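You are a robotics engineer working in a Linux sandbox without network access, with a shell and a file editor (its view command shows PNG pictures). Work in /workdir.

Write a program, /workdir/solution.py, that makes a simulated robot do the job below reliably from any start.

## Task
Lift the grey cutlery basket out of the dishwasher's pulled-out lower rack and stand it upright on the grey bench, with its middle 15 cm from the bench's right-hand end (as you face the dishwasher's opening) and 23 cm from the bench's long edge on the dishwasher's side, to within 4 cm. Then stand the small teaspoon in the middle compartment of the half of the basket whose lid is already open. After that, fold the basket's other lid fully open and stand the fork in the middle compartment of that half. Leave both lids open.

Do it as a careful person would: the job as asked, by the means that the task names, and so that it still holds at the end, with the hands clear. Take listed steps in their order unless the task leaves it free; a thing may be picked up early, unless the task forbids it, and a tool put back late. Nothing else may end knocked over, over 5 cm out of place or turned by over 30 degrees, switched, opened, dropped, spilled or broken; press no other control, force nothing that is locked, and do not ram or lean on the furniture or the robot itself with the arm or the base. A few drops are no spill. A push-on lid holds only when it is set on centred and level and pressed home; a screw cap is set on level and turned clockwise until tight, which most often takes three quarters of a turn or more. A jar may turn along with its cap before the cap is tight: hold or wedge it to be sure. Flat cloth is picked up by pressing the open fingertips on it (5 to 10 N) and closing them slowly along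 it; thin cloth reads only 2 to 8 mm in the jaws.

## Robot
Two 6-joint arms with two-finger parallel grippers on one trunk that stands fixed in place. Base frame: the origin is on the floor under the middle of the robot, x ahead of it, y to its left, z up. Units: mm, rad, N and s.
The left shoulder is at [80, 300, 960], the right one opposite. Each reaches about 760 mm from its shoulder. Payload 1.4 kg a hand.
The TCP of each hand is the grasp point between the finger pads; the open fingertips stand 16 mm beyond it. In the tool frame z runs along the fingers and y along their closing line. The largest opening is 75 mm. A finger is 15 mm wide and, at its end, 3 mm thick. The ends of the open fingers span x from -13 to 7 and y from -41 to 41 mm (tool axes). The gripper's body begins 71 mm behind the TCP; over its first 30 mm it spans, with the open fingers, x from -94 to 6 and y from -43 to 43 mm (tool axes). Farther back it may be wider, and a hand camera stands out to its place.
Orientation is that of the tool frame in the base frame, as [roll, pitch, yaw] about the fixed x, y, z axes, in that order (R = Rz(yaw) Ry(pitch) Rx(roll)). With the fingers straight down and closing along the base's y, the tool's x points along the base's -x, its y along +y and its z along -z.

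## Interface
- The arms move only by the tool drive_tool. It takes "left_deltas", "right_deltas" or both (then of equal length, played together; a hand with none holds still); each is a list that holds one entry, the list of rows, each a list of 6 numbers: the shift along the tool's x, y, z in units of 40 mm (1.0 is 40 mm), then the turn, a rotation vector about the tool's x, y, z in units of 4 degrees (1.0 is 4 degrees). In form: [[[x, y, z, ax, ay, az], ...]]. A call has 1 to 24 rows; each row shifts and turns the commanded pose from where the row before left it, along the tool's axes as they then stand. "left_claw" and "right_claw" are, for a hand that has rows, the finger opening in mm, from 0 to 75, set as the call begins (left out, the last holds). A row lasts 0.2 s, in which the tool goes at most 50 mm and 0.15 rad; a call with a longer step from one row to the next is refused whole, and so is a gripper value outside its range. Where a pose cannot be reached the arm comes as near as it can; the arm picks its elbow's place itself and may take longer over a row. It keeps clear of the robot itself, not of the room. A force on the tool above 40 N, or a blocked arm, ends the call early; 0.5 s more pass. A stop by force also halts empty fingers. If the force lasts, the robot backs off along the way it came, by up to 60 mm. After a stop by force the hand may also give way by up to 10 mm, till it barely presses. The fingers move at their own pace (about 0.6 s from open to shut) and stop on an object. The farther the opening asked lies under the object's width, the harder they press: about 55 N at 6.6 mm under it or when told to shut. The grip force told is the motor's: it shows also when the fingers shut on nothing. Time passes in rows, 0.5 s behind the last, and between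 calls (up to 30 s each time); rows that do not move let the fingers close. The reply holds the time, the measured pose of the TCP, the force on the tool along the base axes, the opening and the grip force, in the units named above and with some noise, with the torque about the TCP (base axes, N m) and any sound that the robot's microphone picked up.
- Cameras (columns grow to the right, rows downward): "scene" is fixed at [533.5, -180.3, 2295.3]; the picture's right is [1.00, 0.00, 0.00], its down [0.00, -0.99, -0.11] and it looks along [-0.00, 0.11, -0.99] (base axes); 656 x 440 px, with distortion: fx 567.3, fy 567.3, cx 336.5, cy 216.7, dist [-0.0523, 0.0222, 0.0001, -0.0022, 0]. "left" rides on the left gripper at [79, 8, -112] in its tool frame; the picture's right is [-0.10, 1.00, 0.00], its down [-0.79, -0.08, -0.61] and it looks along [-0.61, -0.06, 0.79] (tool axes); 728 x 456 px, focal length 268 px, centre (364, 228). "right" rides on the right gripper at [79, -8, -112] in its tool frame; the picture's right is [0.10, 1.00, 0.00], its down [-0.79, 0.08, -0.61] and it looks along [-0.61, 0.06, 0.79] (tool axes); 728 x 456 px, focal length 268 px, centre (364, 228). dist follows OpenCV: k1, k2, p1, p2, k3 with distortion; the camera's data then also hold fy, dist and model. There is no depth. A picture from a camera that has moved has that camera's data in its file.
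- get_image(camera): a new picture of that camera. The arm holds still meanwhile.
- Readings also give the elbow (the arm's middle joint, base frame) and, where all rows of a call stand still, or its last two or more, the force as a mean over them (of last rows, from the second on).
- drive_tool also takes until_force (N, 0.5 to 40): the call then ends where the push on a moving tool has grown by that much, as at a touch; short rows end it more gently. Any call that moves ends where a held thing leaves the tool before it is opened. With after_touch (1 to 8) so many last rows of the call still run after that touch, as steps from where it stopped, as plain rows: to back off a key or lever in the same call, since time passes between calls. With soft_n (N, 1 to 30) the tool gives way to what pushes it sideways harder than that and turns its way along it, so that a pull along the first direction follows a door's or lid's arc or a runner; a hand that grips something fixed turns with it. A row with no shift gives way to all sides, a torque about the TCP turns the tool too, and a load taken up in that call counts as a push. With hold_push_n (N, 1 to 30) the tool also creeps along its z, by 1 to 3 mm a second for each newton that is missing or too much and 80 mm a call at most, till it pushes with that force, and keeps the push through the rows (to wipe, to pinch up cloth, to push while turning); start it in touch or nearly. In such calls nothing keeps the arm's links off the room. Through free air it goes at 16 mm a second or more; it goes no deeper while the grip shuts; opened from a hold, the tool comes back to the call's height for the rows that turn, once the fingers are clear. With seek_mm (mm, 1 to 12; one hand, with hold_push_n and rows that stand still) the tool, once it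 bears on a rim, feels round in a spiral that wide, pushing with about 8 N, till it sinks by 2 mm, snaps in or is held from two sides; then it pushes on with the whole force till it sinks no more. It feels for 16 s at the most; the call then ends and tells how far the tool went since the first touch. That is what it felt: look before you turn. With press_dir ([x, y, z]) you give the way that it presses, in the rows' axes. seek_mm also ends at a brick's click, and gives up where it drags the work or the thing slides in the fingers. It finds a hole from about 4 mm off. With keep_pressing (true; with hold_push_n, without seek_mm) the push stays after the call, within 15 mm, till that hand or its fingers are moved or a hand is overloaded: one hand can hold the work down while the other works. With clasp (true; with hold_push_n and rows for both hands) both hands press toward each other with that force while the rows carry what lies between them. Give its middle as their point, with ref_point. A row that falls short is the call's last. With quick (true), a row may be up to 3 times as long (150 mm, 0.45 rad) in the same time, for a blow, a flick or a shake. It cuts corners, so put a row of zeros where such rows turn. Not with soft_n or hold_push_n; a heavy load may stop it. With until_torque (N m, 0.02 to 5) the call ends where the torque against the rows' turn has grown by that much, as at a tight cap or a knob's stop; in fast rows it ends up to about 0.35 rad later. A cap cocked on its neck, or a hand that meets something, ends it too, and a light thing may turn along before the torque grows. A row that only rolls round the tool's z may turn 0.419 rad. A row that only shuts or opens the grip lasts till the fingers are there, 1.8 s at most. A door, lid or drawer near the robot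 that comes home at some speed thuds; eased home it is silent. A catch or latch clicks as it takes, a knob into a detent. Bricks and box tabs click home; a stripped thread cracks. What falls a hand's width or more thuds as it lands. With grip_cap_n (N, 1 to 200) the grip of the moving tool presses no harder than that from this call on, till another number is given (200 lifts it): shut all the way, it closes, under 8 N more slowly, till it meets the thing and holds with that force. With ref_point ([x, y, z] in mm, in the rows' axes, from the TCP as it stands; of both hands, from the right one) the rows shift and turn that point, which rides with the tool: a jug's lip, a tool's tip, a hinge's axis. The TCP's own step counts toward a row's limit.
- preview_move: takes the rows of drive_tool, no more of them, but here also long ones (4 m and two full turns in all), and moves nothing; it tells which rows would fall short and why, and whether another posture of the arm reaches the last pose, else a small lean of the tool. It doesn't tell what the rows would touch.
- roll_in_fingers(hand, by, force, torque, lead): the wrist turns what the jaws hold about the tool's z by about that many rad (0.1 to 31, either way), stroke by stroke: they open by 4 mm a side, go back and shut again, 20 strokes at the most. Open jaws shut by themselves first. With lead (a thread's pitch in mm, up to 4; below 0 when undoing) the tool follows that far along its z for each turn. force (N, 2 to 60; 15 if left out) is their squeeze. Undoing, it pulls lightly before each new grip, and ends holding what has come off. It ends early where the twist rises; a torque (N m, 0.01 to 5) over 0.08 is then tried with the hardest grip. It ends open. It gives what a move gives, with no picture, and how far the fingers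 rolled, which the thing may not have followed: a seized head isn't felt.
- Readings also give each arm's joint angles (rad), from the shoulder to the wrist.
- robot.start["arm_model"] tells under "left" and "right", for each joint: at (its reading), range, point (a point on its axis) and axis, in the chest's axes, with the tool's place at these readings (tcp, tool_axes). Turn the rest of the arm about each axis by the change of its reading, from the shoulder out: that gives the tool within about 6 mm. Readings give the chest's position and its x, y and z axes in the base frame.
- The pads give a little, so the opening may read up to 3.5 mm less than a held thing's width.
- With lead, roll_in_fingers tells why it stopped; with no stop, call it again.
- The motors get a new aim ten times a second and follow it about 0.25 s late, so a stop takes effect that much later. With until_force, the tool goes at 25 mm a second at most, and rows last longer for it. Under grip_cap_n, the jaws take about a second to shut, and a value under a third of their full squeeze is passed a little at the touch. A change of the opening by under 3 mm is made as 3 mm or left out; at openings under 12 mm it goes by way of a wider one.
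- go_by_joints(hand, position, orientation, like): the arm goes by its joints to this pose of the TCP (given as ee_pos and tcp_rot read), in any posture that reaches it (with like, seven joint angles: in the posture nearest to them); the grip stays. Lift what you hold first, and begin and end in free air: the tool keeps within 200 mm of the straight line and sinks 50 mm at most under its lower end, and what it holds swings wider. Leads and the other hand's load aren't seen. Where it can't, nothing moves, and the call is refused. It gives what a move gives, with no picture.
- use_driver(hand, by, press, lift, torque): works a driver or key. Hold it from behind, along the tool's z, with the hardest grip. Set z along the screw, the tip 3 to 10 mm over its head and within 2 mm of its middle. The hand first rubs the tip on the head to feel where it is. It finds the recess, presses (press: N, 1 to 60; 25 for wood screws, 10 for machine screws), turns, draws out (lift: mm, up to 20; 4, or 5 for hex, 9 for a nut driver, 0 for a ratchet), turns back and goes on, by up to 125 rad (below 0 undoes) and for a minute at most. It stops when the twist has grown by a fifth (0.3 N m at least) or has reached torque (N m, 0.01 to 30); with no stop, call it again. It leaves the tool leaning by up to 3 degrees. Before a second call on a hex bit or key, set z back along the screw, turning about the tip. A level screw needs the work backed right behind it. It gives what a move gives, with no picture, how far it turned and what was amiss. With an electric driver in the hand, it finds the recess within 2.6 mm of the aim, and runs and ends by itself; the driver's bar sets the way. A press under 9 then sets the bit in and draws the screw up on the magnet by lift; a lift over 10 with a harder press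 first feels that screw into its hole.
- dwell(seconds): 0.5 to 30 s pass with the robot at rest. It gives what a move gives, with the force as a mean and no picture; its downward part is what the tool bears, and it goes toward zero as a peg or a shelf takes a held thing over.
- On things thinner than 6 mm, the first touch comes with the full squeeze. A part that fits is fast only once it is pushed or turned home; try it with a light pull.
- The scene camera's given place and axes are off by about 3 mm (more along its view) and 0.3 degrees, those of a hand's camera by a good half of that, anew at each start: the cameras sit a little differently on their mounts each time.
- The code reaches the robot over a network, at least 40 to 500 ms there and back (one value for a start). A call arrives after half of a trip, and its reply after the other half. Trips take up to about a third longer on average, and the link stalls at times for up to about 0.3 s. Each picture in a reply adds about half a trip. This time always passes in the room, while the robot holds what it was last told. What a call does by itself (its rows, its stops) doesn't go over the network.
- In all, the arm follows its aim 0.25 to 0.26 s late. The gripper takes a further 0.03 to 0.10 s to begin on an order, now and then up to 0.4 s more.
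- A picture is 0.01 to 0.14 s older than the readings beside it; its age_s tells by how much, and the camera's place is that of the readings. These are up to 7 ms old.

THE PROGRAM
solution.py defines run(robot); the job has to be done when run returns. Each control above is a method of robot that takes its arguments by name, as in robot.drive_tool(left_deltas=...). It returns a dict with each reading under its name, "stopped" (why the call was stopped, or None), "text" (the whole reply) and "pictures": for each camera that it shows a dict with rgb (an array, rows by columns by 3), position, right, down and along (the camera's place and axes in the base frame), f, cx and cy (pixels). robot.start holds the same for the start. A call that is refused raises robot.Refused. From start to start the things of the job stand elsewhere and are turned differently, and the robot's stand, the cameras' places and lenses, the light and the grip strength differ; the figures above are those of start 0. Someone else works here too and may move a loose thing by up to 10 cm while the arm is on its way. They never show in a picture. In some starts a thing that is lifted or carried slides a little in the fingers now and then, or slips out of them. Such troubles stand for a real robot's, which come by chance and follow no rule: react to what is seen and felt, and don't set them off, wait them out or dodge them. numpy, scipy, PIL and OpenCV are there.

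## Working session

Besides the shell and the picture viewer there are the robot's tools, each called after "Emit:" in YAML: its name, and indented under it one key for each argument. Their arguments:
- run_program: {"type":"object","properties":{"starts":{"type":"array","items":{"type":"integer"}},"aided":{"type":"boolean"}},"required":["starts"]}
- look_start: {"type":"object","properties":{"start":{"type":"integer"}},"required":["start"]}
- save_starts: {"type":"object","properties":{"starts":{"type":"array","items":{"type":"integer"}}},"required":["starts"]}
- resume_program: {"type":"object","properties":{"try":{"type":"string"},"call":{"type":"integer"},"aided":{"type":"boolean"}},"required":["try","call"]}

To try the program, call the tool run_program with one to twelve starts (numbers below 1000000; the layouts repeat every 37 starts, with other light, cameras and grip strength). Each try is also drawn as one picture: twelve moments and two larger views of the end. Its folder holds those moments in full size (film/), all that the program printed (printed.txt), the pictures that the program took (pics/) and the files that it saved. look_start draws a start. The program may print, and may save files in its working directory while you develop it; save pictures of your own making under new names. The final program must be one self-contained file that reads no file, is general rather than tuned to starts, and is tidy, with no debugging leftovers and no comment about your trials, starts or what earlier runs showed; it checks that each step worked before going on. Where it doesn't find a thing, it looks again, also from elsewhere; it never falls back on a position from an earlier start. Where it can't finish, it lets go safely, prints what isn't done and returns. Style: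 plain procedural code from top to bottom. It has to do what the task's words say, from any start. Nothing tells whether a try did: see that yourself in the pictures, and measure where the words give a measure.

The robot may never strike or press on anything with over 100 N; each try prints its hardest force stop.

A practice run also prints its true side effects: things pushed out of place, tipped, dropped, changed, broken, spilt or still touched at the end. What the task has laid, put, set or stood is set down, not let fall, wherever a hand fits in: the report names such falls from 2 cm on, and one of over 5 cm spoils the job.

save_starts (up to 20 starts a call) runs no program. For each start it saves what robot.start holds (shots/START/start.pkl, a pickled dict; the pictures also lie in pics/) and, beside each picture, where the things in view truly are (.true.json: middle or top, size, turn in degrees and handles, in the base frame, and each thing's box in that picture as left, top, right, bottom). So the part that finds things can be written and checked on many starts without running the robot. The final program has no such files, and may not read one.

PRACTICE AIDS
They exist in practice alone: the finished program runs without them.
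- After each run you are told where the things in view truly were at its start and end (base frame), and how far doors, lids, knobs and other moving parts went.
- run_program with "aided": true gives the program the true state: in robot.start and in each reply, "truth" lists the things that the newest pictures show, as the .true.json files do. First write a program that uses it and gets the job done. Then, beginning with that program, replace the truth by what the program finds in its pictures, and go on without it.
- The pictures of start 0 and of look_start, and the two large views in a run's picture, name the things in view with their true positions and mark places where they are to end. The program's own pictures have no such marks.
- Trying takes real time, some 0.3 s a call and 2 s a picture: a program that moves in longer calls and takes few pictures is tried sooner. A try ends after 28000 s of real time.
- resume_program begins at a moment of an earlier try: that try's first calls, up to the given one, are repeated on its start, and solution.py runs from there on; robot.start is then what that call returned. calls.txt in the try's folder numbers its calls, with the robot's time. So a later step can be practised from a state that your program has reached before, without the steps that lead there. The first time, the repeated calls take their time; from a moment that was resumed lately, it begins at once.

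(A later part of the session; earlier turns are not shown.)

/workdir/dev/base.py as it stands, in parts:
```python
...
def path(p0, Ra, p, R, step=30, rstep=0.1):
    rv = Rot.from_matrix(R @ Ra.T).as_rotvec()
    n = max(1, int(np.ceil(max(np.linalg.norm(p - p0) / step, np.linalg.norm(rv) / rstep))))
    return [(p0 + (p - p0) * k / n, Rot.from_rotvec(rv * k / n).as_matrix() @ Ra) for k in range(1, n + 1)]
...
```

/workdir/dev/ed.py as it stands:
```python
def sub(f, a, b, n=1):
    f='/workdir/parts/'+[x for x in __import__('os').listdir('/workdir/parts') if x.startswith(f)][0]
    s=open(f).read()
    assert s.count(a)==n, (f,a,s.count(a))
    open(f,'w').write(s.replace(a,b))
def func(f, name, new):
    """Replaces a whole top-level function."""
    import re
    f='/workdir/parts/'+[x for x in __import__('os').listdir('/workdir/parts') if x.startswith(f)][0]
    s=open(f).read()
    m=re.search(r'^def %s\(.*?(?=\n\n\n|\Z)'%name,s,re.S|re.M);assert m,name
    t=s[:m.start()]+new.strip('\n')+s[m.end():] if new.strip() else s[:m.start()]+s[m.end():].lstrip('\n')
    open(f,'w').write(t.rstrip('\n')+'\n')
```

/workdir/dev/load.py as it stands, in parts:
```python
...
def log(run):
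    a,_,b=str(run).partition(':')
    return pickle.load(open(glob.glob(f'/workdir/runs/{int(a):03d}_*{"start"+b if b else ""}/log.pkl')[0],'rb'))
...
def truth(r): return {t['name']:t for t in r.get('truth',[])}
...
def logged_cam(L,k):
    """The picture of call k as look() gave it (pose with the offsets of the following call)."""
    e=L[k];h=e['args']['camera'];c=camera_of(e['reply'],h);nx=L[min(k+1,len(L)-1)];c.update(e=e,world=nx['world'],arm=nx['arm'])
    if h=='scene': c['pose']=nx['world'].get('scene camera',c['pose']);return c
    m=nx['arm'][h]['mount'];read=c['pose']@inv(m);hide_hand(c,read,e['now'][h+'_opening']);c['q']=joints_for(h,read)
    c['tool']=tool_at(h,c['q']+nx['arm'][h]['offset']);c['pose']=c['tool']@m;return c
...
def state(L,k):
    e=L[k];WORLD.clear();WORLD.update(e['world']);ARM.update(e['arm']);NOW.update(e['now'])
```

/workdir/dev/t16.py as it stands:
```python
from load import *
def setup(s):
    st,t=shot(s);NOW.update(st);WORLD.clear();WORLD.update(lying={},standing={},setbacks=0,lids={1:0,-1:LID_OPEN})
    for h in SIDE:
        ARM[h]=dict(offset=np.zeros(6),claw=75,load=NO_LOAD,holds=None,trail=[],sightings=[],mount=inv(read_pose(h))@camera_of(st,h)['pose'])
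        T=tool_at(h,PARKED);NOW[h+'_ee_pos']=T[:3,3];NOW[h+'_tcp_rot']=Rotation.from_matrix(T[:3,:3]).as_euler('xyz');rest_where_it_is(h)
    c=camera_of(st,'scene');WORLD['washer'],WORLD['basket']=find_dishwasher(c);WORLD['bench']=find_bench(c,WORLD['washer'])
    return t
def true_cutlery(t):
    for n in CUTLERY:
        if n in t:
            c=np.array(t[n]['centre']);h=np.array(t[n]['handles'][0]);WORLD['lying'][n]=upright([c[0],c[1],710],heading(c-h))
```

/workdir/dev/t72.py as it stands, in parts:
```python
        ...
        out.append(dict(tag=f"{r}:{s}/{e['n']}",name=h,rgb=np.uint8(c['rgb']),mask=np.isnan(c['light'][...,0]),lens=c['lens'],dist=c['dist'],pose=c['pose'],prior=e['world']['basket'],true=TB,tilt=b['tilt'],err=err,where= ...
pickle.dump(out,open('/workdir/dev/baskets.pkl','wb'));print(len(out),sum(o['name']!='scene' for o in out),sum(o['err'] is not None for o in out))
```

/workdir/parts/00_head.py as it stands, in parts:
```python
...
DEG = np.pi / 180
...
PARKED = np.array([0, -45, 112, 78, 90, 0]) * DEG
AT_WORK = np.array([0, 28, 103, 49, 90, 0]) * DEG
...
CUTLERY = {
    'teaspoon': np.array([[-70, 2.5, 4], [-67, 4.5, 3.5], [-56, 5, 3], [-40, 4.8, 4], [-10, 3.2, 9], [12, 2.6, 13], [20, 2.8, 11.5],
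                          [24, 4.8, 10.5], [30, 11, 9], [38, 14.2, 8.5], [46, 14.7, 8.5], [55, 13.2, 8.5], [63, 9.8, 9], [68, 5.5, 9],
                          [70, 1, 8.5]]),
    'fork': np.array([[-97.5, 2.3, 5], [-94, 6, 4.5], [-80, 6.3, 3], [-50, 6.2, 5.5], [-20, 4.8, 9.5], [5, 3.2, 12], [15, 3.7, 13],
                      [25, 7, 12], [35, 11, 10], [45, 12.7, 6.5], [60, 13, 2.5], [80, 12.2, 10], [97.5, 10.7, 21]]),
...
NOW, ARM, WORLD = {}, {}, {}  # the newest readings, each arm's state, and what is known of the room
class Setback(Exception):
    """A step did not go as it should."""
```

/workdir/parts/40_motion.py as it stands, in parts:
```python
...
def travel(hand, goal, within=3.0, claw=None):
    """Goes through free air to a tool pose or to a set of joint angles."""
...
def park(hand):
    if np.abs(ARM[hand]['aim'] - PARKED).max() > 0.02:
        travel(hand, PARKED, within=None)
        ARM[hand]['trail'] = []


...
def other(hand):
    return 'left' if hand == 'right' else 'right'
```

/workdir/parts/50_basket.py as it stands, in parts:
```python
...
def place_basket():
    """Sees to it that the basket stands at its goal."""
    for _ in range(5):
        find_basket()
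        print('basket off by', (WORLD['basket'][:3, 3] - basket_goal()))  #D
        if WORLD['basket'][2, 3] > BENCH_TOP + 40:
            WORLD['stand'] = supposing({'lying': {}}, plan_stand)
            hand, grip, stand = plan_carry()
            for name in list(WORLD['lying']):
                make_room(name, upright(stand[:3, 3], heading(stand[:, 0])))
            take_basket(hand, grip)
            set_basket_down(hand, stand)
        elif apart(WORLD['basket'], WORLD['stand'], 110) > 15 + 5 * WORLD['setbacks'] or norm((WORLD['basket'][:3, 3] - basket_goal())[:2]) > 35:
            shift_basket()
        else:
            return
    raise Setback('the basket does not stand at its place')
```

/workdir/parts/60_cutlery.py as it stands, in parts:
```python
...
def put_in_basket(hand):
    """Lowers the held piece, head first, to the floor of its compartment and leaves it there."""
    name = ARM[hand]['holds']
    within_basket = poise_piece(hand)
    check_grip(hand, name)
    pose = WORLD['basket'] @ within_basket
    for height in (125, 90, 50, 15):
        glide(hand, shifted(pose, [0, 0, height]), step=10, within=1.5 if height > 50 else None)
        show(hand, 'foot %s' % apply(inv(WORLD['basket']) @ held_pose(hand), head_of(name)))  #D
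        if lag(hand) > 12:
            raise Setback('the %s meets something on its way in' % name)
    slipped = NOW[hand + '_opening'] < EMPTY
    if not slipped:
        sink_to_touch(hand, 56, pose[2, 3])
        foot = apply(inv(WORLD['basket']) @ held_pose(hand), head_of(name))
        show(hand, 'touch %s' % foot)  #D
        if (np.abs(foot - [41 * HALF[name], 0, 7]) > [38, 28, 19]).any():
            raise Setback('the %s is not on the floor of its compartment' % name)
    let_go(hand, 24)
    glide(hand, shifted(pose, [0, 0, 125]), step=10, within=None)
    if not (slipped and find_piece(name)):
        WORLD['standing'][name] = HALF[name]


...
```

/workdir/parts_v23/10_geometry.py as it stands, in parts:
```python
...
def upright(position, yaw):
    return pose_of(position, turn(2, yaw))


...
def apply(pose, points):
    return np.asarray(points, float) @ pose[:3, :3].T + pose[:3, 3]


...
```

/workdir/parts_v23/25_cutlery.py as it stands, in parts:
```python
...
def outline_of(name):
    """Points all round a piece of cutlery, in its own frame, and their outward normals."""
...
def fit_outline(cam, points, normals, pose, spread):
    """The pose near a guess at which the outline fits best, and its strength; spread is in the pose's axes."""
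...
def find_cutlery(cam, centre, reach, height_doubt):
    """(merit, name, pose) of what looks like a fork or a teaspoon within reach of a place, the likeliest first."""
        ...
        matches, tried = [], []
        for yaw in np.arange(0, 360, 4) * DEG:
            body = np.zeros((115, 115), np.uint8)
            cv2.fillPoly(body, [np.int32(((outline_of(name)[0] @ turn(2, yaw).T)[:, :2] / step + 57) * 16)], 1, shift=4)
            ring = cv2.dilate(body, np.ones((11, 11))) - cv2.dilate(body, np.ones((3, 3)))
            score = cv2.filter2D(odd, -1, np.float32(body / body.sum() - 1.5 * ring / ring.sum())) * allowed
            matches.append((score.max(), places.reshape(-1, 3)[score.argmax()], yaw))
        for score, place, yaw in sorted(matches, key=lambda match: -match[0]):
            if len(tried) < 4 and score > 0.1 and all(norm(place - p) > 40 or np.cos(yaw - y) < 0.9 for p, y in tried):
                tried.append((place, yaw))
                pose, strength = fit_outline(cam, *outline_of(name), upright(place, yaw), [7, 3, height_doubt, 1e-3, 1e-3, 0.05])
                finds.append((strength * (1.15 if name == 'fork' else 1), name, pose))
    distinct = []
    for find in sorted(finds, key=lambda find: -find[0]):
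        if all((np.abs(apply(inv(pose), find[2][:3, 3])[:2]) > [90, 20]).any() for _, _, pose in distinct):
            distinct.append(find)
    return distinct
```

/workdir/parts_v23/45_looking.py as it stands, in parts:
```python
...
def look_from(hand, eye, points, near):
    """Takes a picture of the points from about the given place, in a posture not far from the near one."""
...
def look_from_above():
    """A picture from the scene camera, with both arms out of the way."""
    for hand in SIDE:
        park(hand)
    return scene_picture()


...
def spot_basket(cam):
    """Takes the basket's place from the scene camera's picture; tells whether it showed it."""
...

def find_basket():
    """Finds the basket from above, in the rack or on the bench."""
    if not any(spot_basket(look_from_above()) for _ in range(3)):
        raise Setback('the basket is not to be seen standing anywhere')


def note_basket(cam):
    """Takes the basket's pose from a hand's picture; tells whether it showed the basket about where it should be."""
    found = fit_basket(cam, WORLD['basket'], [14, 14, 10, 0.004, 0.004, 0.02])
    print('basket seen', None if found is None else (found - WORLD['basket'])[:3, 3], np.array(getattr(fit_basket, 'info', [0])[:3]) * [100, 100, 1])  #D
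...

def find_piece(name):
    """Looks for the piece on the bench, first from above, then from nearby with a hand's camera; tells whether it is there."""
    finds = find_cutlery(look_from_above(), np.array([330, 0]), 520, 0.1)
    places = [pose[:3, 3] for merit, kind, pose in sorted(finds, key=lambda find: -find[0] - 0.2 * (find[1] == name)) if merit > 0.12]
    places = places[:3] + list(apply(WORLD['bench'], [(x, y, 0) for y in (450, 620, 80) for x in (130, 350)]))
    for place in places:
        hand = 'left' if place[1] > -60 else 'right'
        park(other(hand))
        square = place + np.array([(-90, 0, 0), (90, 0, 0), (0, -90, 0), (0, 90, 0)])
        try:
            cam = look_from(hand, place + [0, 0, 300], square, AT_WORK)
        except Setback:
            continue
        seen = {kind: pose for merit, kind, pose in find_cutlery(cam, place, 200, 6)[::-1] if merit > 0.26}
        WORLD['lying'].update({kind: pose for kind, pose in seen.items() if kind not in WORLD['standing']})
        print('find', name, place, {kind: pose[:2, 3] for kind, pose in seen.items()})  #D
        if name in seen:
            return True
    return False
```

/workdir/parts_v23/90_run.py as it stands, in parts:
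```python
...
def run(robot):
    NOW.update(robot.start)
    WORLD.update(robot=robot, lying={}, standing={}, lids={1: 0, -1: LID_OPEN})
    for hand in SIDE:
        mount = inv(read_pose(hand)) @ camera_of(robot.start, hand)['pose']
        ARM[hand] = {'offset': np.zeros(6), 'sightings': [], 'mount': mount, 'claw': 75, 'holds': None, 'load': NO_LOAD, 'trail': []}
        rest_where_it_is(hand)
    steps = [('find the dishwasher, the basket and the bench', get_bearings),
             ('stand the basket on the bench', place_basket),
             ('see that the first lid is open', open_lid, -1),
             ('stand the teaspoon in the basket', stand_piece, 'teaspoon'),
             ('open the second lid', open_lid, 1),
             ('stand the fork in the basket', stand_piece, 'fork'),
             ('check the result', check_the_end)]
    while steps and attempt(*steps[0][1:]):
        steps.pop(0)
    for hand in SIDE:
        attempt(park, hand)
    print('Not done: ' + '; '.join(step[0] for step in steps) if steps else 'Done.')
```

```bash
cd /workdir; export OMP_NUM_THREADS=1 OPENBLAS_NUM_THREADS=1; cat > /tmp/e8.py <<'E'
import sys;sys.path.insert(0,'/workdir/dev')
from ed import *
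sub('25',"""            if len(tried) < 4 and score > 0.1 and all(norm(place - p) > 40 or np.cos(yaw - y) < 0.9 for p, y in tried):
                tried.append((place, yaw))
                pose, strength = fit_outline(cam, *outline_of(name), upright(place, yaw), [7, 3, height_doubt, 1e-3, 1e-3, 0.05])
                finds.append((strength * (1.15 if name == 'fork' else 1), name, pose))
""","""            if len(tried) < 6 and score > 0.08 and all(norm(place - p) > 40 or abs(np.cos(yaw - y)) < 0.9 for p, y in tried):
                tried.append((place, yaw))
                for facing in (yaw, yaw + np.pi):
                    pose, strength = fit_outline(cam, *outline_of(name), upright(place, facing), [8, 3, height_doubt, 1e-3, 1e-3, 0.05])
                    finds.append((strength * (1.15 if name == 'fork' else 1), name, pose))
                    if strength < 0.03:
                        break
""")
func('45','find_piece','''
def find_piece(name):
    """Looks for the piece on the bench, first from above, then from nearby with a hand's camera; tells whether it is there."""
    def leads(finds):
        return [pose[:3, 3] for merit, kind, pose in sorted(finds, key=lambda find: -find[0] - 0.2 * (find[1] == name)) if merit > 0.11]

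    places, tried = leads(find_cutlery(look_from_above(), np.array([330, 0]), 520, 0.1))[:3], []
    places += list(apply(WORLD['bench'], [(x, y, 0) for y in (450, 620, 260, 80) for x in (90, 320)]))
    while places and len(tried) < 14:
        place = places.pop(0)
        if any(norm(place - before) < 40 for before in tried):
            continue
        tried.append(place)
        hand = 'left' if place[1] > -60 else 'right'
        park(other(hand))
        square = place + np.array([(-90, 0, 0), (90, 0, 0), (0, -90, 0), (0, 90, 0)])
        try:
            finds = find_cutlery(look_from(hand, place + [0, 0, 300], square, AT_WORK), place, 200, 6)
        except Setback:
            continue
        seen = {kind: pose for merit, kind, pose in finds[::-1] if merit > 0.26}
        WORLD['lying'].update({kind: pose for kind, pose in seen.items() if kind not in WORLD['standing']})
        print('find', name, place, [(kind, round(merit, 2), pose[:2, 3].round()) for merit, kind, pose in finds if merit > 0.08])  #D
        if name in seen:
            return True
        places = leads([find for find in finds if find[0] <= 0.26])[:1] + places
    return False
''')
sub('40',"""    if np.abs(ARM[hand]['aim'] - PARKED).max() > 0.02:
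        travel(hand, PARKED, within=None)
""","""    parked = PARKED - [WORLD['aside'], 0, 0, 0, 0, 0]
    if np.abs(ARM[hand]['aim'] - parked).max() > 0.02:
        travel(hand, parked, within=None)
""")
func('45','find_basket','''
def find_basket():
    """Finds the basket from above, in the rack or on the bench; if it does not show, the arms are parked differently."""
    for _ in range(4):
        if spot_basket(look_from_above()):
            return
        WORLD['aside'] = 65 * DEG - WORLD['aside']
    raise Setback('the basket is not to be seen standing anywhere')
''')
sub('90',"WORLD.update(robot=robot, lying={}","WORLD.update(robot=robot, aside=0, lying={}")
E
python3 /tmp/e8.py; sed -i "s/WORLD.update(lying={},standing={},setbacks=0,/WORLD.update(aside=0,lying={},standing={},setbacks=0,/" dev/t16.py
cat > dev/t97.py <<'E'
"""Scene and hand finds on logged pictures, against the truth."""
from load import *
import os
runs=sys.argv[1:]
for r in runs:
    st,L=log(r);out=[]
    for k,e in enumerate(L[:-1]):
        if e['call']=='get_image' and 'find_piece' in e['where']:
            c=logged_cam(L,k);state(L,k+1);T={n:np.array(t['centre']) for n,t in truth(e['reply']).items() if n in CUTLERY and t['centre'][2]<740}
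            t0=time.time()
            if c['name']=='scene': f=find_cutlery(c,np.array([330,0]),520,.1)
            else:
                eye=c['pose'][:3,3];f=find_cutlery(c,np.r_[eye[:2],710],230,6)
            good=[(n[0],round(m,2)) for m,n,p in f if n in T and norm(p[:2,3]-T[n][:2])<30]
            bad=[(n[0],round(m,2)) for m,n,p in f if m>0.08 and not(n in T and norm(p[:2,3]-T[n][:2])<30)]
            out.append('%s%s%s%s %.0fs'%(c['name'][0],''.join(n[0] for n in T),' '.join('%s%.2f'%g for g in good).join('[]'),' BAD'+' '.join('%s%.2f'%g for g in bad) if bad else '',time.time()-t0))
    print(r,' | '.join(out),flush=True)
E
(python3 dev/t97.py 24:17 24:5 24:23 23:22 21:0 21:12 > /tmp/a.txt 2>&1 &); python3 dev/t97.py 20:53 20:54 20:58 20:62 19:13 19:21 19:30 18:8; sleep 5; cat /tmp/a.txt
```

```text
20:53 stf[t0.52 f0.24 t0.06] BADf0.11 f0.10 f0.08 6s | ltf[t0.50 t0.07] 3s | stf[t0.53 f0.25 t0.06] BADf0.12 f0.09 6s | ltf[t0.53 f0.25] BADt0.17 f0.08 3s | ltf[t0.46 f0.44 f0.05] 3s | sf[f0.28] BADf0.09 7s | lf[f0.42] BADf0.09 4s | sf[f0.32] BADf0.17 f0.09 8s | lf[f0.48] BADf0.18 f0.13 f0.10 f0.08 4s | sf[f0.30] BADf0.17 8s | lf[f0.50] BADf0.08 4s
20:54 stf[t0.31 f0.28 t0.05 t0.05] 9s | ltf[t0.46 f0.16] 4s | stf[t0.32 f0.30 t0.05] BADt0.08 9s | ltf[f0.49] BADf0.09 4s | stf[t0.33 f0.32] BADf0.23 t0.20 f0.17 t0.16 9s | ltf[t0.48 f0.35 f0.04] BADf0.21 4s | stf[t0.36 f0.30] BADf0.27 f0.20 t0.17 t0.15 t0.15 9s | ltf[t0.50 f0.36] BADf0.19 f0.12 5s | stf[t0.37 f0.26] BADf0.27 t0.21 t0.15 f0.12 9s | ltf[t0.45 f0.24 t0.05] BADf0.21 4s | sf[f0.26] BADf0.18 f0.18 f0.11 f0.08 8s | rf[] 3s | lf[f0.50] BADf0.17 f0.12 3s | sf[f0.28] BADf0.18 f0.14 f0.09 7s | lf[f0.38] 4s | sf[] BADt0.23 f0.17 f0.14 f0.08 7s | lf[f0.46] BADf0.15 t0.12 f0.09 4s | sf[f0.27] BADf0.16 f0.16 t0.10 8s |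 lf[f0.48] BADf0.12 f0.10 4s
20:58 stf[f0.34 t0.33] 8s | ltf[t0.51] BADf0.22 4s | stf[f0.32 t0.32] BADf0.10 7s | ltf[f0.34 t0.01] BADf0.08 4s | sf[f0.14] BADf0.13 f0.13 8s | lf[f0.30] BADf0.10 f0.09 4s
20:62 stf[f0.41 t0.34] BADf0.09 8s | ltf[t0.44] 3s | stf[f0.41 t0.34] BADf0.10 6s | ltf[f0.49] BADf0.09 4s | sf[f0.38] BADt0.12 f0.10 f0.09 f0.08 8s | lf[f0.48] 3s
19:13 stf[t0.38 f0.33] BADf0.11 f0.09 7s | ltf[t0.63] BADf0.20 4s | stf[t0.36 f0.34] BADt0.14 t0.13 7s | ltf[f0.57] BADt0.20 t0.14 f0.08 3s | stf[f0.32 t0.26] BADt0.14 f0.12 t0.12 f0.11 7s | ltf[f0.56 t0.43] BADt0.16 4s | stf[f0.32 t0.28] BADf0.14 t0.13 f0.11 8s | ltf[t0.51 t0.06] BADf0.11 4s
19:21 stf[t0.26 f0.22] BADt0.09 6s | ltf[t0.51] BADf0.19 f0.09 t0.09 3s | stf[t0.25 f0.21] 6s | ltf[f0.41] BADt0.10 3s
19:30 stf[t0.50 f0.27] 6s | ltf[t0.65 f0.43] 3s | sf[f0.27] BADf0.11 8s | lf[f0.48] 4s | sf[f0.28] BADf0.15 t0.10 f0.10 7s | lf[f0.50] BADf0.08 3s
18:8 stf[t0.49 f0.36] BADf0.12 8s | ltf[t0.59] BADf0.10 t0.10 4s | stf[t0.49 f0.36] BADf0.14 6s | ltf[f0.51] BADt0.10 f0.10 3s | stf[t0.37 f0.33] BADf0.21 t0.20 f0.18 f0.15 6s | ltf[t0.45] BADf0.12 t0.09 3s | stf[t0.37 f0.33] BADf0.26 f0.23 t0.15 f0.10 6s | ltf[t0.42] BADf0.09 3s | sf[f0.23] BADf0.28 t0.10 f0.09 6s | lf[f0.54] BADt0.19 f0.10 t0.09 3s
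24:17 stf[t0.39] BADt0.28 6s | ltf[t0.40 f0.09] 3s | stf[t0.39] BADt0.25 6s | ltf[t0.44 f0.31] 3s | ltf[t0.36] BADt0.14 3s | ltf[t0.35] BADf0.13 3s | ltf[t0.45 t0.07] 4s | ltf[t0.20 t0.04] 4s | rtf[] BADt0.11 3s | rtf[] BADt0.14 f0.08 3s
24:5 stf[t0.32 f0.28] BADf0.09 7s | ltf[t0.49 f0.45 t0.07] BADf0.17 t0.11 f0.11 f0.08 4s
24:23 stf[t0.27 f0.23] BADt0.09 f0.08 8s | rtf[t0.36] BADt0.15 f0.10 3s | stf[t0.27] BADt0.23 6s | rtf[t0.34 f0.13] 3s | ltf[f0.37 t0.25] BADf0.11 t0.09 4s
23:22 stf[t0.34 f0.33] BADt0.14 9s | rtf[f0.37 t0.20] BADf0.09 4s | rtf[t0.44] BADt0.20 t0.09 4s
21:0 stf[f0.28 t0.23 t0.03] BADf0.08 8s | ltf[t0.40 t0.05] BADf0.14 4s | stf[f0.27 t0.24] 8s | ltf[f0.58 t0.10] BADf0.12 f0.08 4s
21:12 stf[t0.47 f0.29] 9s | ltf[t0.48 f0.23] BADt0.10 4s | stf[t0.48 f0.28 t0.05] BADf0.08 8s | ltf[f0.53 t0.06] BADf0.13 3s
```

```bash
cd /workdir && dev/mk.sh && wc -l solution.py parts/* && cat dev/mk.sh && ls runs | tail -20
```

```text
  1730 solution.py
    53 parts/00_head.py
   124 parts/10_geometry.py
   249 parts/20_vision.py
   101 parts/25_cutlery.py
   184 parts/30_planning.py
   193 parts/40_motion.py
   185 parts/45_looking.py
   222 parts/50_basket.py
    43 parts/55_lids.py
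   268 parts/60_cutlery.py
    62 parts/90_run.py
  3414 total
#!/bin/bash
# mk.sh [extra files]: development build
cd /workdir; python3 - "$@" <<'P'
import glob,sys
open('solution.py','w').write('\n\n\n'.join(open(f).read().strip('\n') for f in sorted(glob.glob('parts/[0-9]*.py'))+sys.argv[1:]+['dev/log_tail.py'])+'\n')
P
python3 -m py_compile solution.py
018_start0
018_start13
018_start8
019_start13
019_start21
019_start30
020_start53
020_start54
020_start58
020_start62
021_start0
021_start12
021_start17
021_start5
022_start22
023_start22
023_start23
024_start17
024_start23
024_start5
```

```bash
cd /workdir && cat parts/00_head* parts/10_geometry* parts/20_vision*
```

```text
"""Moves the cutlery basket from the dishwasher to the bench and stands the teaspoon and the fork in it.

Lengths are in mm, angles in rad, and a pose is a 4 x 4 matrix in the robot's base frame.
"""
import cv2
import numpy as np
from numpy.linalg import inv, norm
from scipy.optimize import least_squares
from scipy.spatial.transform import Rotation

DEG = np.pi / 180

# The robot.
SIDE = {'left': -1, 'right': 1}
UPPER_ARM, FOREARM, WRIST_LINK, HAND_LINK = 264, np.array([245., 0, 60]), 74, np.array([44, 0, 166.3])
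JOINT_LOW = np.array([-2.583, -1.536, 0.035, -1.536, 0.035, -2.059])
JOINT_HIGH = np.array([3.019, 2.059, 3.054, 1.536, 3.107, 2.059])
FRICTION = np.array([0.12, 0.33, 0.3, 0.22, 0.24, 0.27]) * DEG
FINGERTIP = np.array([-3., 0, 16])
EMPTY, ON_EDGE = 0.35, 4  # openings read with nothing in the jaws, and with cutlery that has rolled onto its edge
OFFSET_SPREAD = np.array([0.6, 3, 4, 5, 2, 3]) * DEG
PARKED = np.array([0, -45, 112, 78, 90, 0]) * DEG
AT_WORK = np.array([0, 28, 103, 49, 90, 0]) * DEG

# The furniture.
BENCH_TOP, BENCH_WIDTH = 710, 730
RACK_FLOOR, RACK_GRIP_HEIGHT = 837, 1020

# The basket, in its own frame: origin under its middle, y along its handle, x toward the half that is shut at first.
BAR_MIDDLE, BAR_BOW, POST = 213.3, 13.5, 106.5
HINGE, LID_WIDTH, TAB_END, LID_OPEN = (12, 128), 70, 79, 86 * DEG
BOTH_OPEN = {1: LID_OPEN, -1: LID_OPEN}
LIFT, HOP, SAG, LEANS = 200, 45, 30, np.array([0, 3, 6, 8]) * DEG

# The cutlery as it lies, from the handle's end to the head: place along it, half width, height of its edge.
CUTLERY = {
    'teaspoon': np.array([[-70, 2.5, 4], [-67, 4.5, 3.5], [-56, 5, 3], [-40, 4.8, 4], [-10, 3.2, 9], [12, 2.6, 13], [20, 2.8, 11.5],
                          [24, 4.8, 10.5], [30, 11, 9], [38, 14.2, 8.5], [46, 14.7, 8.5], [55, 13.2, 8.5], [63, 9.8, 9], [68, 5.5, 9],
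                          [70, 1, 8.5]]),
    'fork': np.array([[-97.5, 2.3, 5], [-94, 6, 4.5], [-80, 6.3, 3], [-50, 6.2, 5.5], [-20, 4.8, 9.5], [5, 3.2, 12], [15, 3.7, 13],
                      [25, 7, 12], [35, 11, 10], [45, 12.7, 6.5], [60, 13, 2.5], [80, 12.2, 10], [97.5, 10.7, 21]]),
}
END_GRIPS, RELAY_GRIPS = {'teaspoon': [-48], 'fork': [-72, -56]}, {'teaspoon': [-48, -25], 'fork': [-56, -25]}
HALF = {'teaspoon': -1, 'fork': 1}

NO_LOAD = np.zeros((0, 4))
NOW, ARM, WORLD = {}, {}, {}  # the newest readings, each arm's state, and what is known of the room


class Setback(Exception):
    """A step did not go as it should."""


# ---------------------------------------------------------------- geometry and kinematics

def turn(axis, angle):
    """Rotation matrices about the x, y or z axis (0, 1, 2), for one angle or many."""
    c, s = np.cos(angle), np.sin(angle)
    i, j = (axis + 1) % 3, (axis + 2) % 3
    rot = np.zeros(np.shape(angle) + (3, 3))
    rot[..., axis, axis] = 1
    rot[..., i, i], rot[..., i, j], rot[..., j, i], rot[..., j, j] = c, -s, s, c
    return rot


def spin(vector):
    return Rotation.from_rotvec(vector).as_matrix()


def spin_vector(rot):
    return Rotation.from_matrix(rot).as_rotvec()


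def unit(v):
    return v / norm(v, axis=-1, keepdims=True)


def heading(v):
    return np.arctan2(v[1], v[0])


def pose_of(position, rot=np.eye(3)):
    pose = np.zeros(np.broadcast_shapes(np.shape(position)[:-1], rot.shape[:-2]) + (4, 4))
    pose[..., :3, :3], pose[..., :3, 3], pose[..., 3, 3] = rot, position, 1
    return pose


def upright(position, yaw):
    return pose_of(position, turn(2, yaw))


def shifted(pose, shift):
    """The pose moved along the base axes."""
    return pose_of(pose[..., :3, 3] + shift, pose[..., :3, :3])


def backed(poses, distance):
    """Tool poses drawn back along the fingers."""
    return poses @ pose_of([0, 0, -distance])


def raised(poses, heights):
    """Ways straight up from each of the poses."""
    return np.stack([shifted(poses, [0, 0, height]) for height in heights], -3)


def combinations(*values):
    return [grid.ravel() for grid in np.meshgrid(*values, indexing='ij')]


def apply(pose, points):
    return np.asarray(points, float) @ pose[:3, :3].T + pose[:3, 3]


def apply_each(poses, points):
    return points @ poses[:, :3, :3].transpose(0, 2, 1) + poses[:, None, :3, 3]


def pointing(yaw, pitch, roll=0.0):
    """Tool axes with the fingers along yaw and pitched down; at no roll the camera is underneath."""
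    return turn(2, yaw) @ turn(1, pitch + np.pi / 2) @ turn(2, roll)


def between(start, end, step=25.0, turn_step=0.07):
    """Poses along the straight way from start to end, the end included."""
    twist = spin_vector(end[:3, :3] @ start[:3, :3].T)
    shift = end[:3, 3] - start[:3, 3]
    count = int(max(norm(shift) / step, norm(twist) / turn_step)) + 1
    part = np.arange(1, count + 1)[:, None] / count
    return pose_of(start[:3, 3] + part * shift, spin(part * twist) @ start[:3, :3])


def bows(start, end, count, spread):
    """Ways from start to end: the straight one, then ever more bowed ones; spread is for x, y, z and yaw."""
    straight = between(start, end, 20, 0.08)
    swell = np.sin(np.linspace(0, np.pi, len(straight) + 1)[1:])[:, None]
    bow = np.random.default_rng(0).normal(size=(count, 1, 4)) * spread * np.linspace(0, 1, count)[:, None, None] * swell
    return pose_of(straight[:, :3, 3] + bow[..., :3], turn(2, bow[..., 3]) @ straight[:, :3, :3])


def links(hand, q):
    """Tool pose, and the shoulder, elbow, wrist and hand joints, for joint angles of shape (..., 6)."""
    side = SIDE[hand]
    swing = turn(2, side * q[..., 0])
    shoulder = [60, -300 * side, 960] + swing @ [20, 0, 0]
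    elbow = shoulder + swing @ turn(1, q[..., 1]) @ [0, 0, UPPER_ARM]
    wrist = elbow + swing @ turn(1, q[..., 1] + q[..., 2] - np.pi / 2) @ FOREARM
    bend = swing @ turn(1, q[..., 1] + q[..., 2] + q[..., 3] - np.pi / 2)
    knuckle = wrist + bend @ [WRIST_LINK, 0, 0]
    rot = bend @ turn(2, side * (np.pi / 2 - q[..., 4])) @ turn(0, side * q[..., 5]) @ turn(1, np.pi / 2)
    return pose_of(knuckle + rot @ HAND_LINK, rot), shoulder, elbow, wrist, knuckle, bend[..., 2]


def tool_at(hand, q):
    return links(hand, q)[0]


def joints_for(hand, pose):
    """Joint angles for tool poses of shape (..., 4, 4); NaN where the arm is too short."""
    side = SIDE[hand]
    x, y, z = np.moveaxis(pose[..., :3, 3] - pose[..., :3, :3] @ HAND_LINK - [60, -300 * side, 960], -1, 0)
    swing = np.arctan2(y, x)
    rot = turn(2, -swing) @ pose[..., :3, :3] @ turn(1, -np.pi / 2)
    yaw = np.arcsin(np.clip(rot[..., 1, 0], -1, 1))
    pitch = np.arctan2(-rot[..., 2, 0], rot[..., 0, 0])
    rest = turn(2, -yaw) @ turn(1, -pitch) @ rot
    out, up = np.hypot(x, y) - 20 - WRIST_LINK * np.cos(pitch), z + WRIST_LINK * np.sin(pitch)
    lower = norm(FOREARM)
    cos = (out ** 2 + up ** 2 - UPPER_ARM ** 2 - lower ** 2) / (2 * UPPER_ARM * lower)
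    fold = np.arccos(np.where(np.abs(cos) <= 1, cos, np.nan))
    lift = np.arctan2(out, up) - np.arctan2(lower * np.sin(fold), UPPER_ARM + lower * np.cos(fold))
    elbow = fold + np.arctan2(FOREARM[2], FOREARM[0])
    wrist = (pitch - lift - elbow + 1.5 * np.pi) % (2 * np.pi) - np.pi
    roll = np.arctan2(rest[..., 2, 1], rest[..., 1, 1])
    return np.stack([side * swing, lift, elbow, wrist, np.pi / 2 - side * yaw, side * roll], -1)


# ---------------------------------------------------------------- pictures

def camera_of(reply, name):
    """A picture with its lens and its pose, whose axes are the picture's right, down and along.

    Its light is the logarithm of its colours, with tint counting more than shade, and NaN where the hand hides the room.
    """
    picture = reply['pictures'][name]
    rgb, axes = np.asarray(picture['rgb'], np.float32), np.array([picture['right'], picture['down'], picture['along']]).T
    lens = np.array([[picture['f'], 0, picture['cx']], [0, picture.get('fy', picture['f']), picture['cy']], [0, 0, 1]])
    light = np.log(cv2.GaussianBlur(rgb, (0, 0), 0.6) + 8)
    return {'name': name, 'rgb': rgb, 'light': 5 * light - 4 * light.mean(2, keepdims=True), 'lens': lens,
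            'dist': np.array(picture.get('dist', np.zeros(5)), float), 'pose': pose_of(picture['position'], spin(spin_vector(axes)))}


def project(cam, points):
    local = apply(inv(cam['pose']), points)
    x, y = np.moveaxis(np.clip(local[..., :2] / np.maximum(local[..., 2:], 1e-3), -3, 3), -1, 0)
    k1, k2, p1, p2, k3 = cam['dist']
    r2 = x * x + y * y
    gain = 1 + r2 * (k1 + r2 * (k2 + r2 * k3))
    bent = [x * gain + 2 * p1 * x * y + p2 * (r2 + 2 * x * x), y * gain + 2 * p2 * x * y + p1 * (r2 + 2 * y * y)]
    return np.stack(bent, -1) * np.diag(cam['lens'])[:2] + cam['lens'][:2, 2]


def rays(cam, pixels):
    flat = cv2.undistortPoints(np.asarray(pixels, float).reshape(-1, 1, 2), cam['lens'], cam['dist'])[:, 0]
    return unit(np.c_[flat, np.ones(len(flat))]) @ cam['pose'][:3, :3].T


def on_level(cam, pixels, height):
    way, eye = rays(cam, pixels), cam['pose'][:3, 3]
    return eye + way * (height - eye[2]) / way[:, 2:]


def sample(image, pixels):
    """The image at a two-dimensional array of pixel places; NaN outside it."""
    return cv2.remap(image, pixels.astype(np.float32), None, cv2.INTER_LINEAR,
                     borderMode=cv2.BORDER_CONSTANT, borderValue=(np.nan,) * 4)


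def hide_hand(cam, tool, opening):
    """Marks the part of a hand camera's picture that shows the hand itself."""
    finger = np.array([[7, -2, 18], [7, 6, 18], [-10, -2, 18], [8, 26, -48], [8, 30, -72], [8, -2, -72], [-95, -2, -55]]) + [0, opening / 2, 0]
    body = [(x, y, z) for x in (-95, 10) for y in (-48, 48) for z in (-65, -150)]
    for part in (finger, finger * [1, -1, 1], body):
        cv2.fillConvexPoly(cam['light'], cv2.convexHull(np.int32(project(cam, apply(tool, part)))), (np.nan,) * 3)


def in_view(cam, pixels):
    return np.isfinite(sample(cam['light'], pixels[None])[0, :, 0])


def edge_misfit(cam):
    """A function that tells how far each straight edge in the picture is from running in given directions."""
    grey = np.uint8(255 * (cam['rgb'].mean(2) / 255) ** 0.7)
    ends = cv2.createLineSegmentDetector().detect(grey)[0][:, 0]
    length = norm(ends[:, :2] - ends[:, 2:], axis=1)
    useful = (length > 18) & in_view(cam, (ends[:, :2] + ends[:, 2:]) / 2)
    ends, length = ends[useful], length[useful]
    first, second = rays(cam, ends[:, :2]), rays(cam, ends[:, 2:])
    normal, middle = unit(np.cross(first, second)), unit(first + second)

    def misfit(directions):
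        error = directions @ normal.T / np.sqrt(np.maximum(1 - (directions @ middle.T) ** 2, 0.01))
        return np.take_along_axis(error, np.abs(error).argmin(-2)[..., None, :], -2)[..., 0, :]
    return misfit, length


def level_directions(cam):
    """Yaws in a quarter turn, and how much straight edge runs along or across each."""
    misfit, length = edge_misfit(cam)
    yaws = np.arange(0, 90, 0.1) * DEG
    return yaws, np.exp(-(misfit(turn(2, -yaws)[:, :2]) / 0.015) ** 2) @ length


def camera_twist(cam, yaws):
    """The small rotation that squares the picture with the room's edges, and its covariance."""
    misfit, length = edge_misfit(cam)
    room = np.vstack([turn(2, -yaw)[:2] for yaw in yaws] + [[0, 0, 1]])
    tries = np.mgrid[-9:10, -9:10, -9:10].reshape(3, -1).T * DEG
    support = np.concatenate([np.exp(-(misfit(room @ spin(part)) / 0.015) ** 2) @ length for part in np.array_split(tries, 20)])
    fit = least_squares(lambda twist: misfit(room @ spin(twist)) * np.sqrt(length) / 0.04, tries[support.argmax()], loss='cauchy')
    return fit.x, inv(fit.jac.T @ fit.jac + np.eye(3))


# ---------------------------------------------------------------- finding the basket and the furniture

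def teal_patches(cam):
    """The outlines of the teal things in the picture, as arrays of pixel places; faint or tiny ones are left out."""
    red, green, blue = cv2.split(np.log(cv2.GaussianBlur(cam['rgb'], (0, 0), 0.7) + 6))
    teal = np.minimum(green, blue + 0.4) - red
    teal = (teal - np.percentile(teal[teal < 0.16], 75)) * (blue < green + 0.34)
    nearby = cv2.dilate(teal, np.ones((5, 5)))
    fine = np.uint8(cv2.resize(teal - np.maximum(0.12, 0.3 * nearby), None, fx=2, fy=2) > 0)
    outlines = [outline[:, 0] for outline in cv2.findContours(fine, cv2.RETR_EXTERNAL, cv2.CHAIN_APPROX_NONE)[0]]
    outlines = [outline for outline in outlines if nearby[outline[:, 1] // 2, outline[:, 0] // 2].mean() > 0.17]
    least = 60 + 0.04 * max(map(cv2.contourArea, outlines), default=0)
    return [outline / 2 - 0.25 for outline in outlines if cv2.contourArea(outline) > least]


def handle_distance(points):
    """Signed distance from points in the basket's frame to its arched handle."""
    x, y, z = np.abs(points[..., 0]), np.abs(points[..., 1]), points[..., 2]
    arch = np.abs(np.maximum(z - BAR_MIDDLE + BAR_BOW * (y / POST) ** 2, y - POST))
    across, through = x - 6.8, np.maximum(arch - 2.3, 131 - z)
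    return np.hypot(np.maximum(across, 0), np.maximum(through, 0)) + np.minimum(np.maximum(across, through), 0) - 3.4


def nearest_to_handle(basket, eyes, ways):
    """For each ray, the point where it comes closest to the handle, in the basket's frame."""
    eyes, ways = apply(inv(basket), eyes)[:, None], (ways @ basket[:3, :3])[:, None]
    depth = np.sum(([0, 0, 180] - eyes) * ways, -1)
    for steps in (np.arange(-130, 131, 4), np.arange(-3, 3.1, 0.75)):
        points = eyes + (depth + steps)[..., None] * ways
        depth = depth + steps[handle_distance(points).argmin(1), None]
    return (eyes + depth[..., None] * ways)[:, 0], depth[:, 0]


def outline_rays(cam, basket, within):
    """For the teal outlines near the handle: eye, ray, outward direction and angle per pixel, one row a point."""
    rows = [np.zeros((0, 10))]
    for outline in teal_patches(cam):
        outward = unit(np.roll(outline, -4, 0) - np.roll(outline, 4, 0) + 1e-6)[:, ::-1] * [-1, 1]
        chosen = np.flatnonzero(in_view(cam, outline + 2 * outward))[::1 + len(outline) // 400]
        if len(chosen) > 20:
            way = rays(cam, outline[chosen])
            eye, beside = np.tile(cam['pose'][:3, 3], (len(way), 1)), rays(cam, (outline + outward)[chosen]) - way
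            near = handle_distance(nearest_to_handle(basket, eye, way)[0]) < within
            rows.append(np.c_[eye, way, unit(beside), norm(beside, axis=1)][near & (near.mean() > 0.3)])
    return np.vstack(rows)


def fit_basket(cam, basket, spread):
    """The basket's pose from the outline of its handle, or None.

    spread tells how far the guess may be off: along the basket's x, y and z, then about them.
    A seventh unknown is by how many pixels the light makes the handle look stouter.
    """
    rows = outline_rays(cam, basket, 2.5 * spread[0] + 10)
    if len(rows) < 60:
        return None
    bar, change, spread = pose_of([0, 0, BAR_MIDDLE]), np.zeros(7), np.r_[spread, 0.4]
    for loose in np.r_[np.geomspace(1.5 * spread[0], 0.3, 24), [0.3] * 6]:
        found = basket @ bar @ pose_of(change[:3], spin(change[3:6])) @ inv(bar)
        points, depth = nearest_to_handle(found, rows[:, :3], rows[:, 3:6])
        pixel = np.abs(depth) * rows[:, 9]
        error = handle_distance(points) - change[6] * pixel
        normal = handle_distance(points[:, None] + 0.3 * np.eye(3)) - handle_distance(points[:, None] - 0.3 * np.eye(3))
        way, outward = rows[:, 3:6] @ found[:3, :3], rows[:, 6:9] @ found[:3, :3]
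        normal = unit(normal - way * np.sum(normal * way, 1, keepdims=True) + 1e-9)
        facing = np.sum(normal * outward, 1) > 0.6
        slope, scale = np.c_[normal, np.cross(points - bar[:3, 3], normal), pixel], np.hypot(loose, 0.7 * pixel)
        weight = 0.2 * facing / (scale * (1 + (error / scale / 1.5) ** 2)) ** 2
        stiffness = slope.T @ (slope * weight[:, None]) + np.diag(1 / np.square(spread))
        change = change + np.linalg.solve(stiffness, slope.T @ (weight * error) - change / np.square(spread))
    close = facing & (np.abs(error) < 0.6 + pixel)
    covered = len(np.unique(points[close, 1] // 10))
    fit_basket.info = close.mean(), change[6], covered, found  #D
    return found if close.mean() > 0.35 and covered > 13 else None


def hinge(basket, half, angle):
    """The frame of the lid of one half (+1 or -1): x runs from the hinge to the tab, z is the lid's upper face."""
    return basket @ upright([half * HINGE[0], 0, HINGE[1]], np.pi * (half < 0)) @ pose_of([0, 0, 0], turn(1, -angle))


def lid_angle(cam, basket, half):
    """The angle at which the grid of the lid fits the picture best, and how well it fits there."""
    ribs = [(x, y, 0, 0, 1) for x in (10, 24, 45, 58) for y in np.arange(-97.5, 98, 15)]
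    bars = [(x, y, 0, 1, 0) for x in (35, LID_WIDTH - 1.5) for y in np.arange(-90, 91, 15)]
    grid = np.array(ribs + bars)
    across, along = 4.5 * grid[:, [3, 4, 2]], 4 * grid[:, [4, 3, 2]]
    shifts = np.mgrid[-3:3.1:1.5, -4:4.1:1.33, 0:1].reshape(3, -1).T[:, None]
    light = cam['light'].mean(2)
    fits = []
    for angle in np.arange(-2, 92, 0.75) * DEG:
        lid = hinge(basket, half, angle)
        middle, *round_it = (sample(light, project(cam, apply(lid, grid[:, :3] + shifts + step)))
                             for step in (0, across, -across, along, -along))
        change = np.tanh(np.abs(np.array(round_it) - middle) / 0.3)
        fits.append((np.nan_to_num(change[:2].min(0) - change[2:].mean(0)).mean(1).max(), angle))
    return max(fits)[::-1]


def teal_bars(cam, height):
    """Middle, yaw and length of each slender teal thing, taken to lie at the given height."""
    bars = []
    for outline in teal_patches(cam):
        flat = np.float32(on_level(cam, outline, height)[:, :2])
        along = cv2.fitLine(flat, cv2.DIST_HUBER, 0, 0.01, 0.01)[:2, 0]
        lengthwise, crosswise = flat @ along, flat @ [-along[1], along[0]]
        if np.ptp(lengthwise) > 120:
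            middle = turn(2, heading(along)) @ [(lengthwise.min() + lengthwise.max()) / 2, np.median(crosswise), height]
            bars.append((middle, heading(along), np.ptp(lengthwise)))
    return bars


def find_dishwasher(cam):
    """Poses of the rack's grip (y points the way the rack is pulled out) and of the basket behind it."""
    yaws, support = level_directions(cam)
    for grip, grip_yaw, grip_length in teal_bars(cam, RACK_GRIP_HEIGHT):
        for bar, bar_yaw, bar_length in teal_bars(cam, RACK_FLOOR + BAR_MIDDLE):
            if abs(np.cos(bar_yaw - grip_yaw)) > 0.5 or norm(grip - bar) > 300 or bar_length < grip_length + 15:
                continue
            off = (yaws - grip_yaw + np.pi / 4) % (np.pi / 2) - np.pi / 4
            yaw = grip_yaw + off[np.argmax(support * (np.abs(off) < 5 * DEG))]
            yaw += np.pi * (turn(2, yaw)[:, 1] @ (grip - bar) < 0)
            across = bar_yaw + np.pi / 2
            across += np.pi * (turn(2, across)[:, 0] @ bar > 0)
            basket = fit_basket(cam, upright(bar - [0, 0, BAR_MIDDLE], across), [10, 10, 1, 0.01, 0.01, 0.1])
            if basket is not None:
                return upright(grip * [1, 1, 0], yaw), basket
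    return None


def plan_view(cam, frame, xs, ys):
    """The picture laid flat on the frame's xy plane; rows run along ys and columns along xs."""
    x, y = np.meshgrid(xs, ys)
    return sample(cam['rgb'], project(cam, apply(frame, np.stack([x, y, 0 * x], -1))))


def find_bench(cam, washer):
    """Pose of the bench top's corner between its right-hand end and its edge on the dishwasher's side.

    x runs along that edge and y across the bench.
    """
    yaws, support = level_directions(cam)
    off = (yaws - heading(washer[:, 0]) + np.pi / 4) % (np.pi / 2) - np.pi / 4
    best, corner = 0, None
    for _ in range(2):
        peak = off[support.argmax()]
        support = support * (np.abs(off - peak) > 4 * DEG)
        frame = upright(washer[:3, 3] + [0, 0, BENCH_TOP], heading(washer[:, 0]) + peak)
        xs, ys = np.arange(-1000, 600, 2.0), np.arange(-600, 900, 2.0)
        view = cv2.GaussianBlur(plan_view(cam, frame, xs, ys), (0, 0), 1)
        light = np.log(view.mean(2) + 4)
        tint = (view[..., 0] - view[..., 2]) / (view.sum(2) + 12)
        front = norm(np.stack(np.meshgrid(xs, ys - 350), -1), axis=2) < 110
        unlike = np.maximum(np.abs(tint - np.nanmedian(tint[front])) / 0.14, (np.nanmedian(light[front]) - light) / 1.8)
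        grey = np.clip(1.5 - 2 * unlike, 0, 1)
        end = np.nansum(grey[:, 4:] - grey[:, :-4], 0)
        edge = np.nansum(grey[4:] - grey[:-4], 1)
        span = BENCH_WIDTH // 2
        edges = edge[:-span] - edge[span:]
        if min(end.max(), edges.max()) > max(best, 60):
            best = min(end.max(), edges.max())
            corner = frame @ pose_of([xs[end.argmax() + 2], ys[edges.argmax() + 2], 0])
    return corner
```

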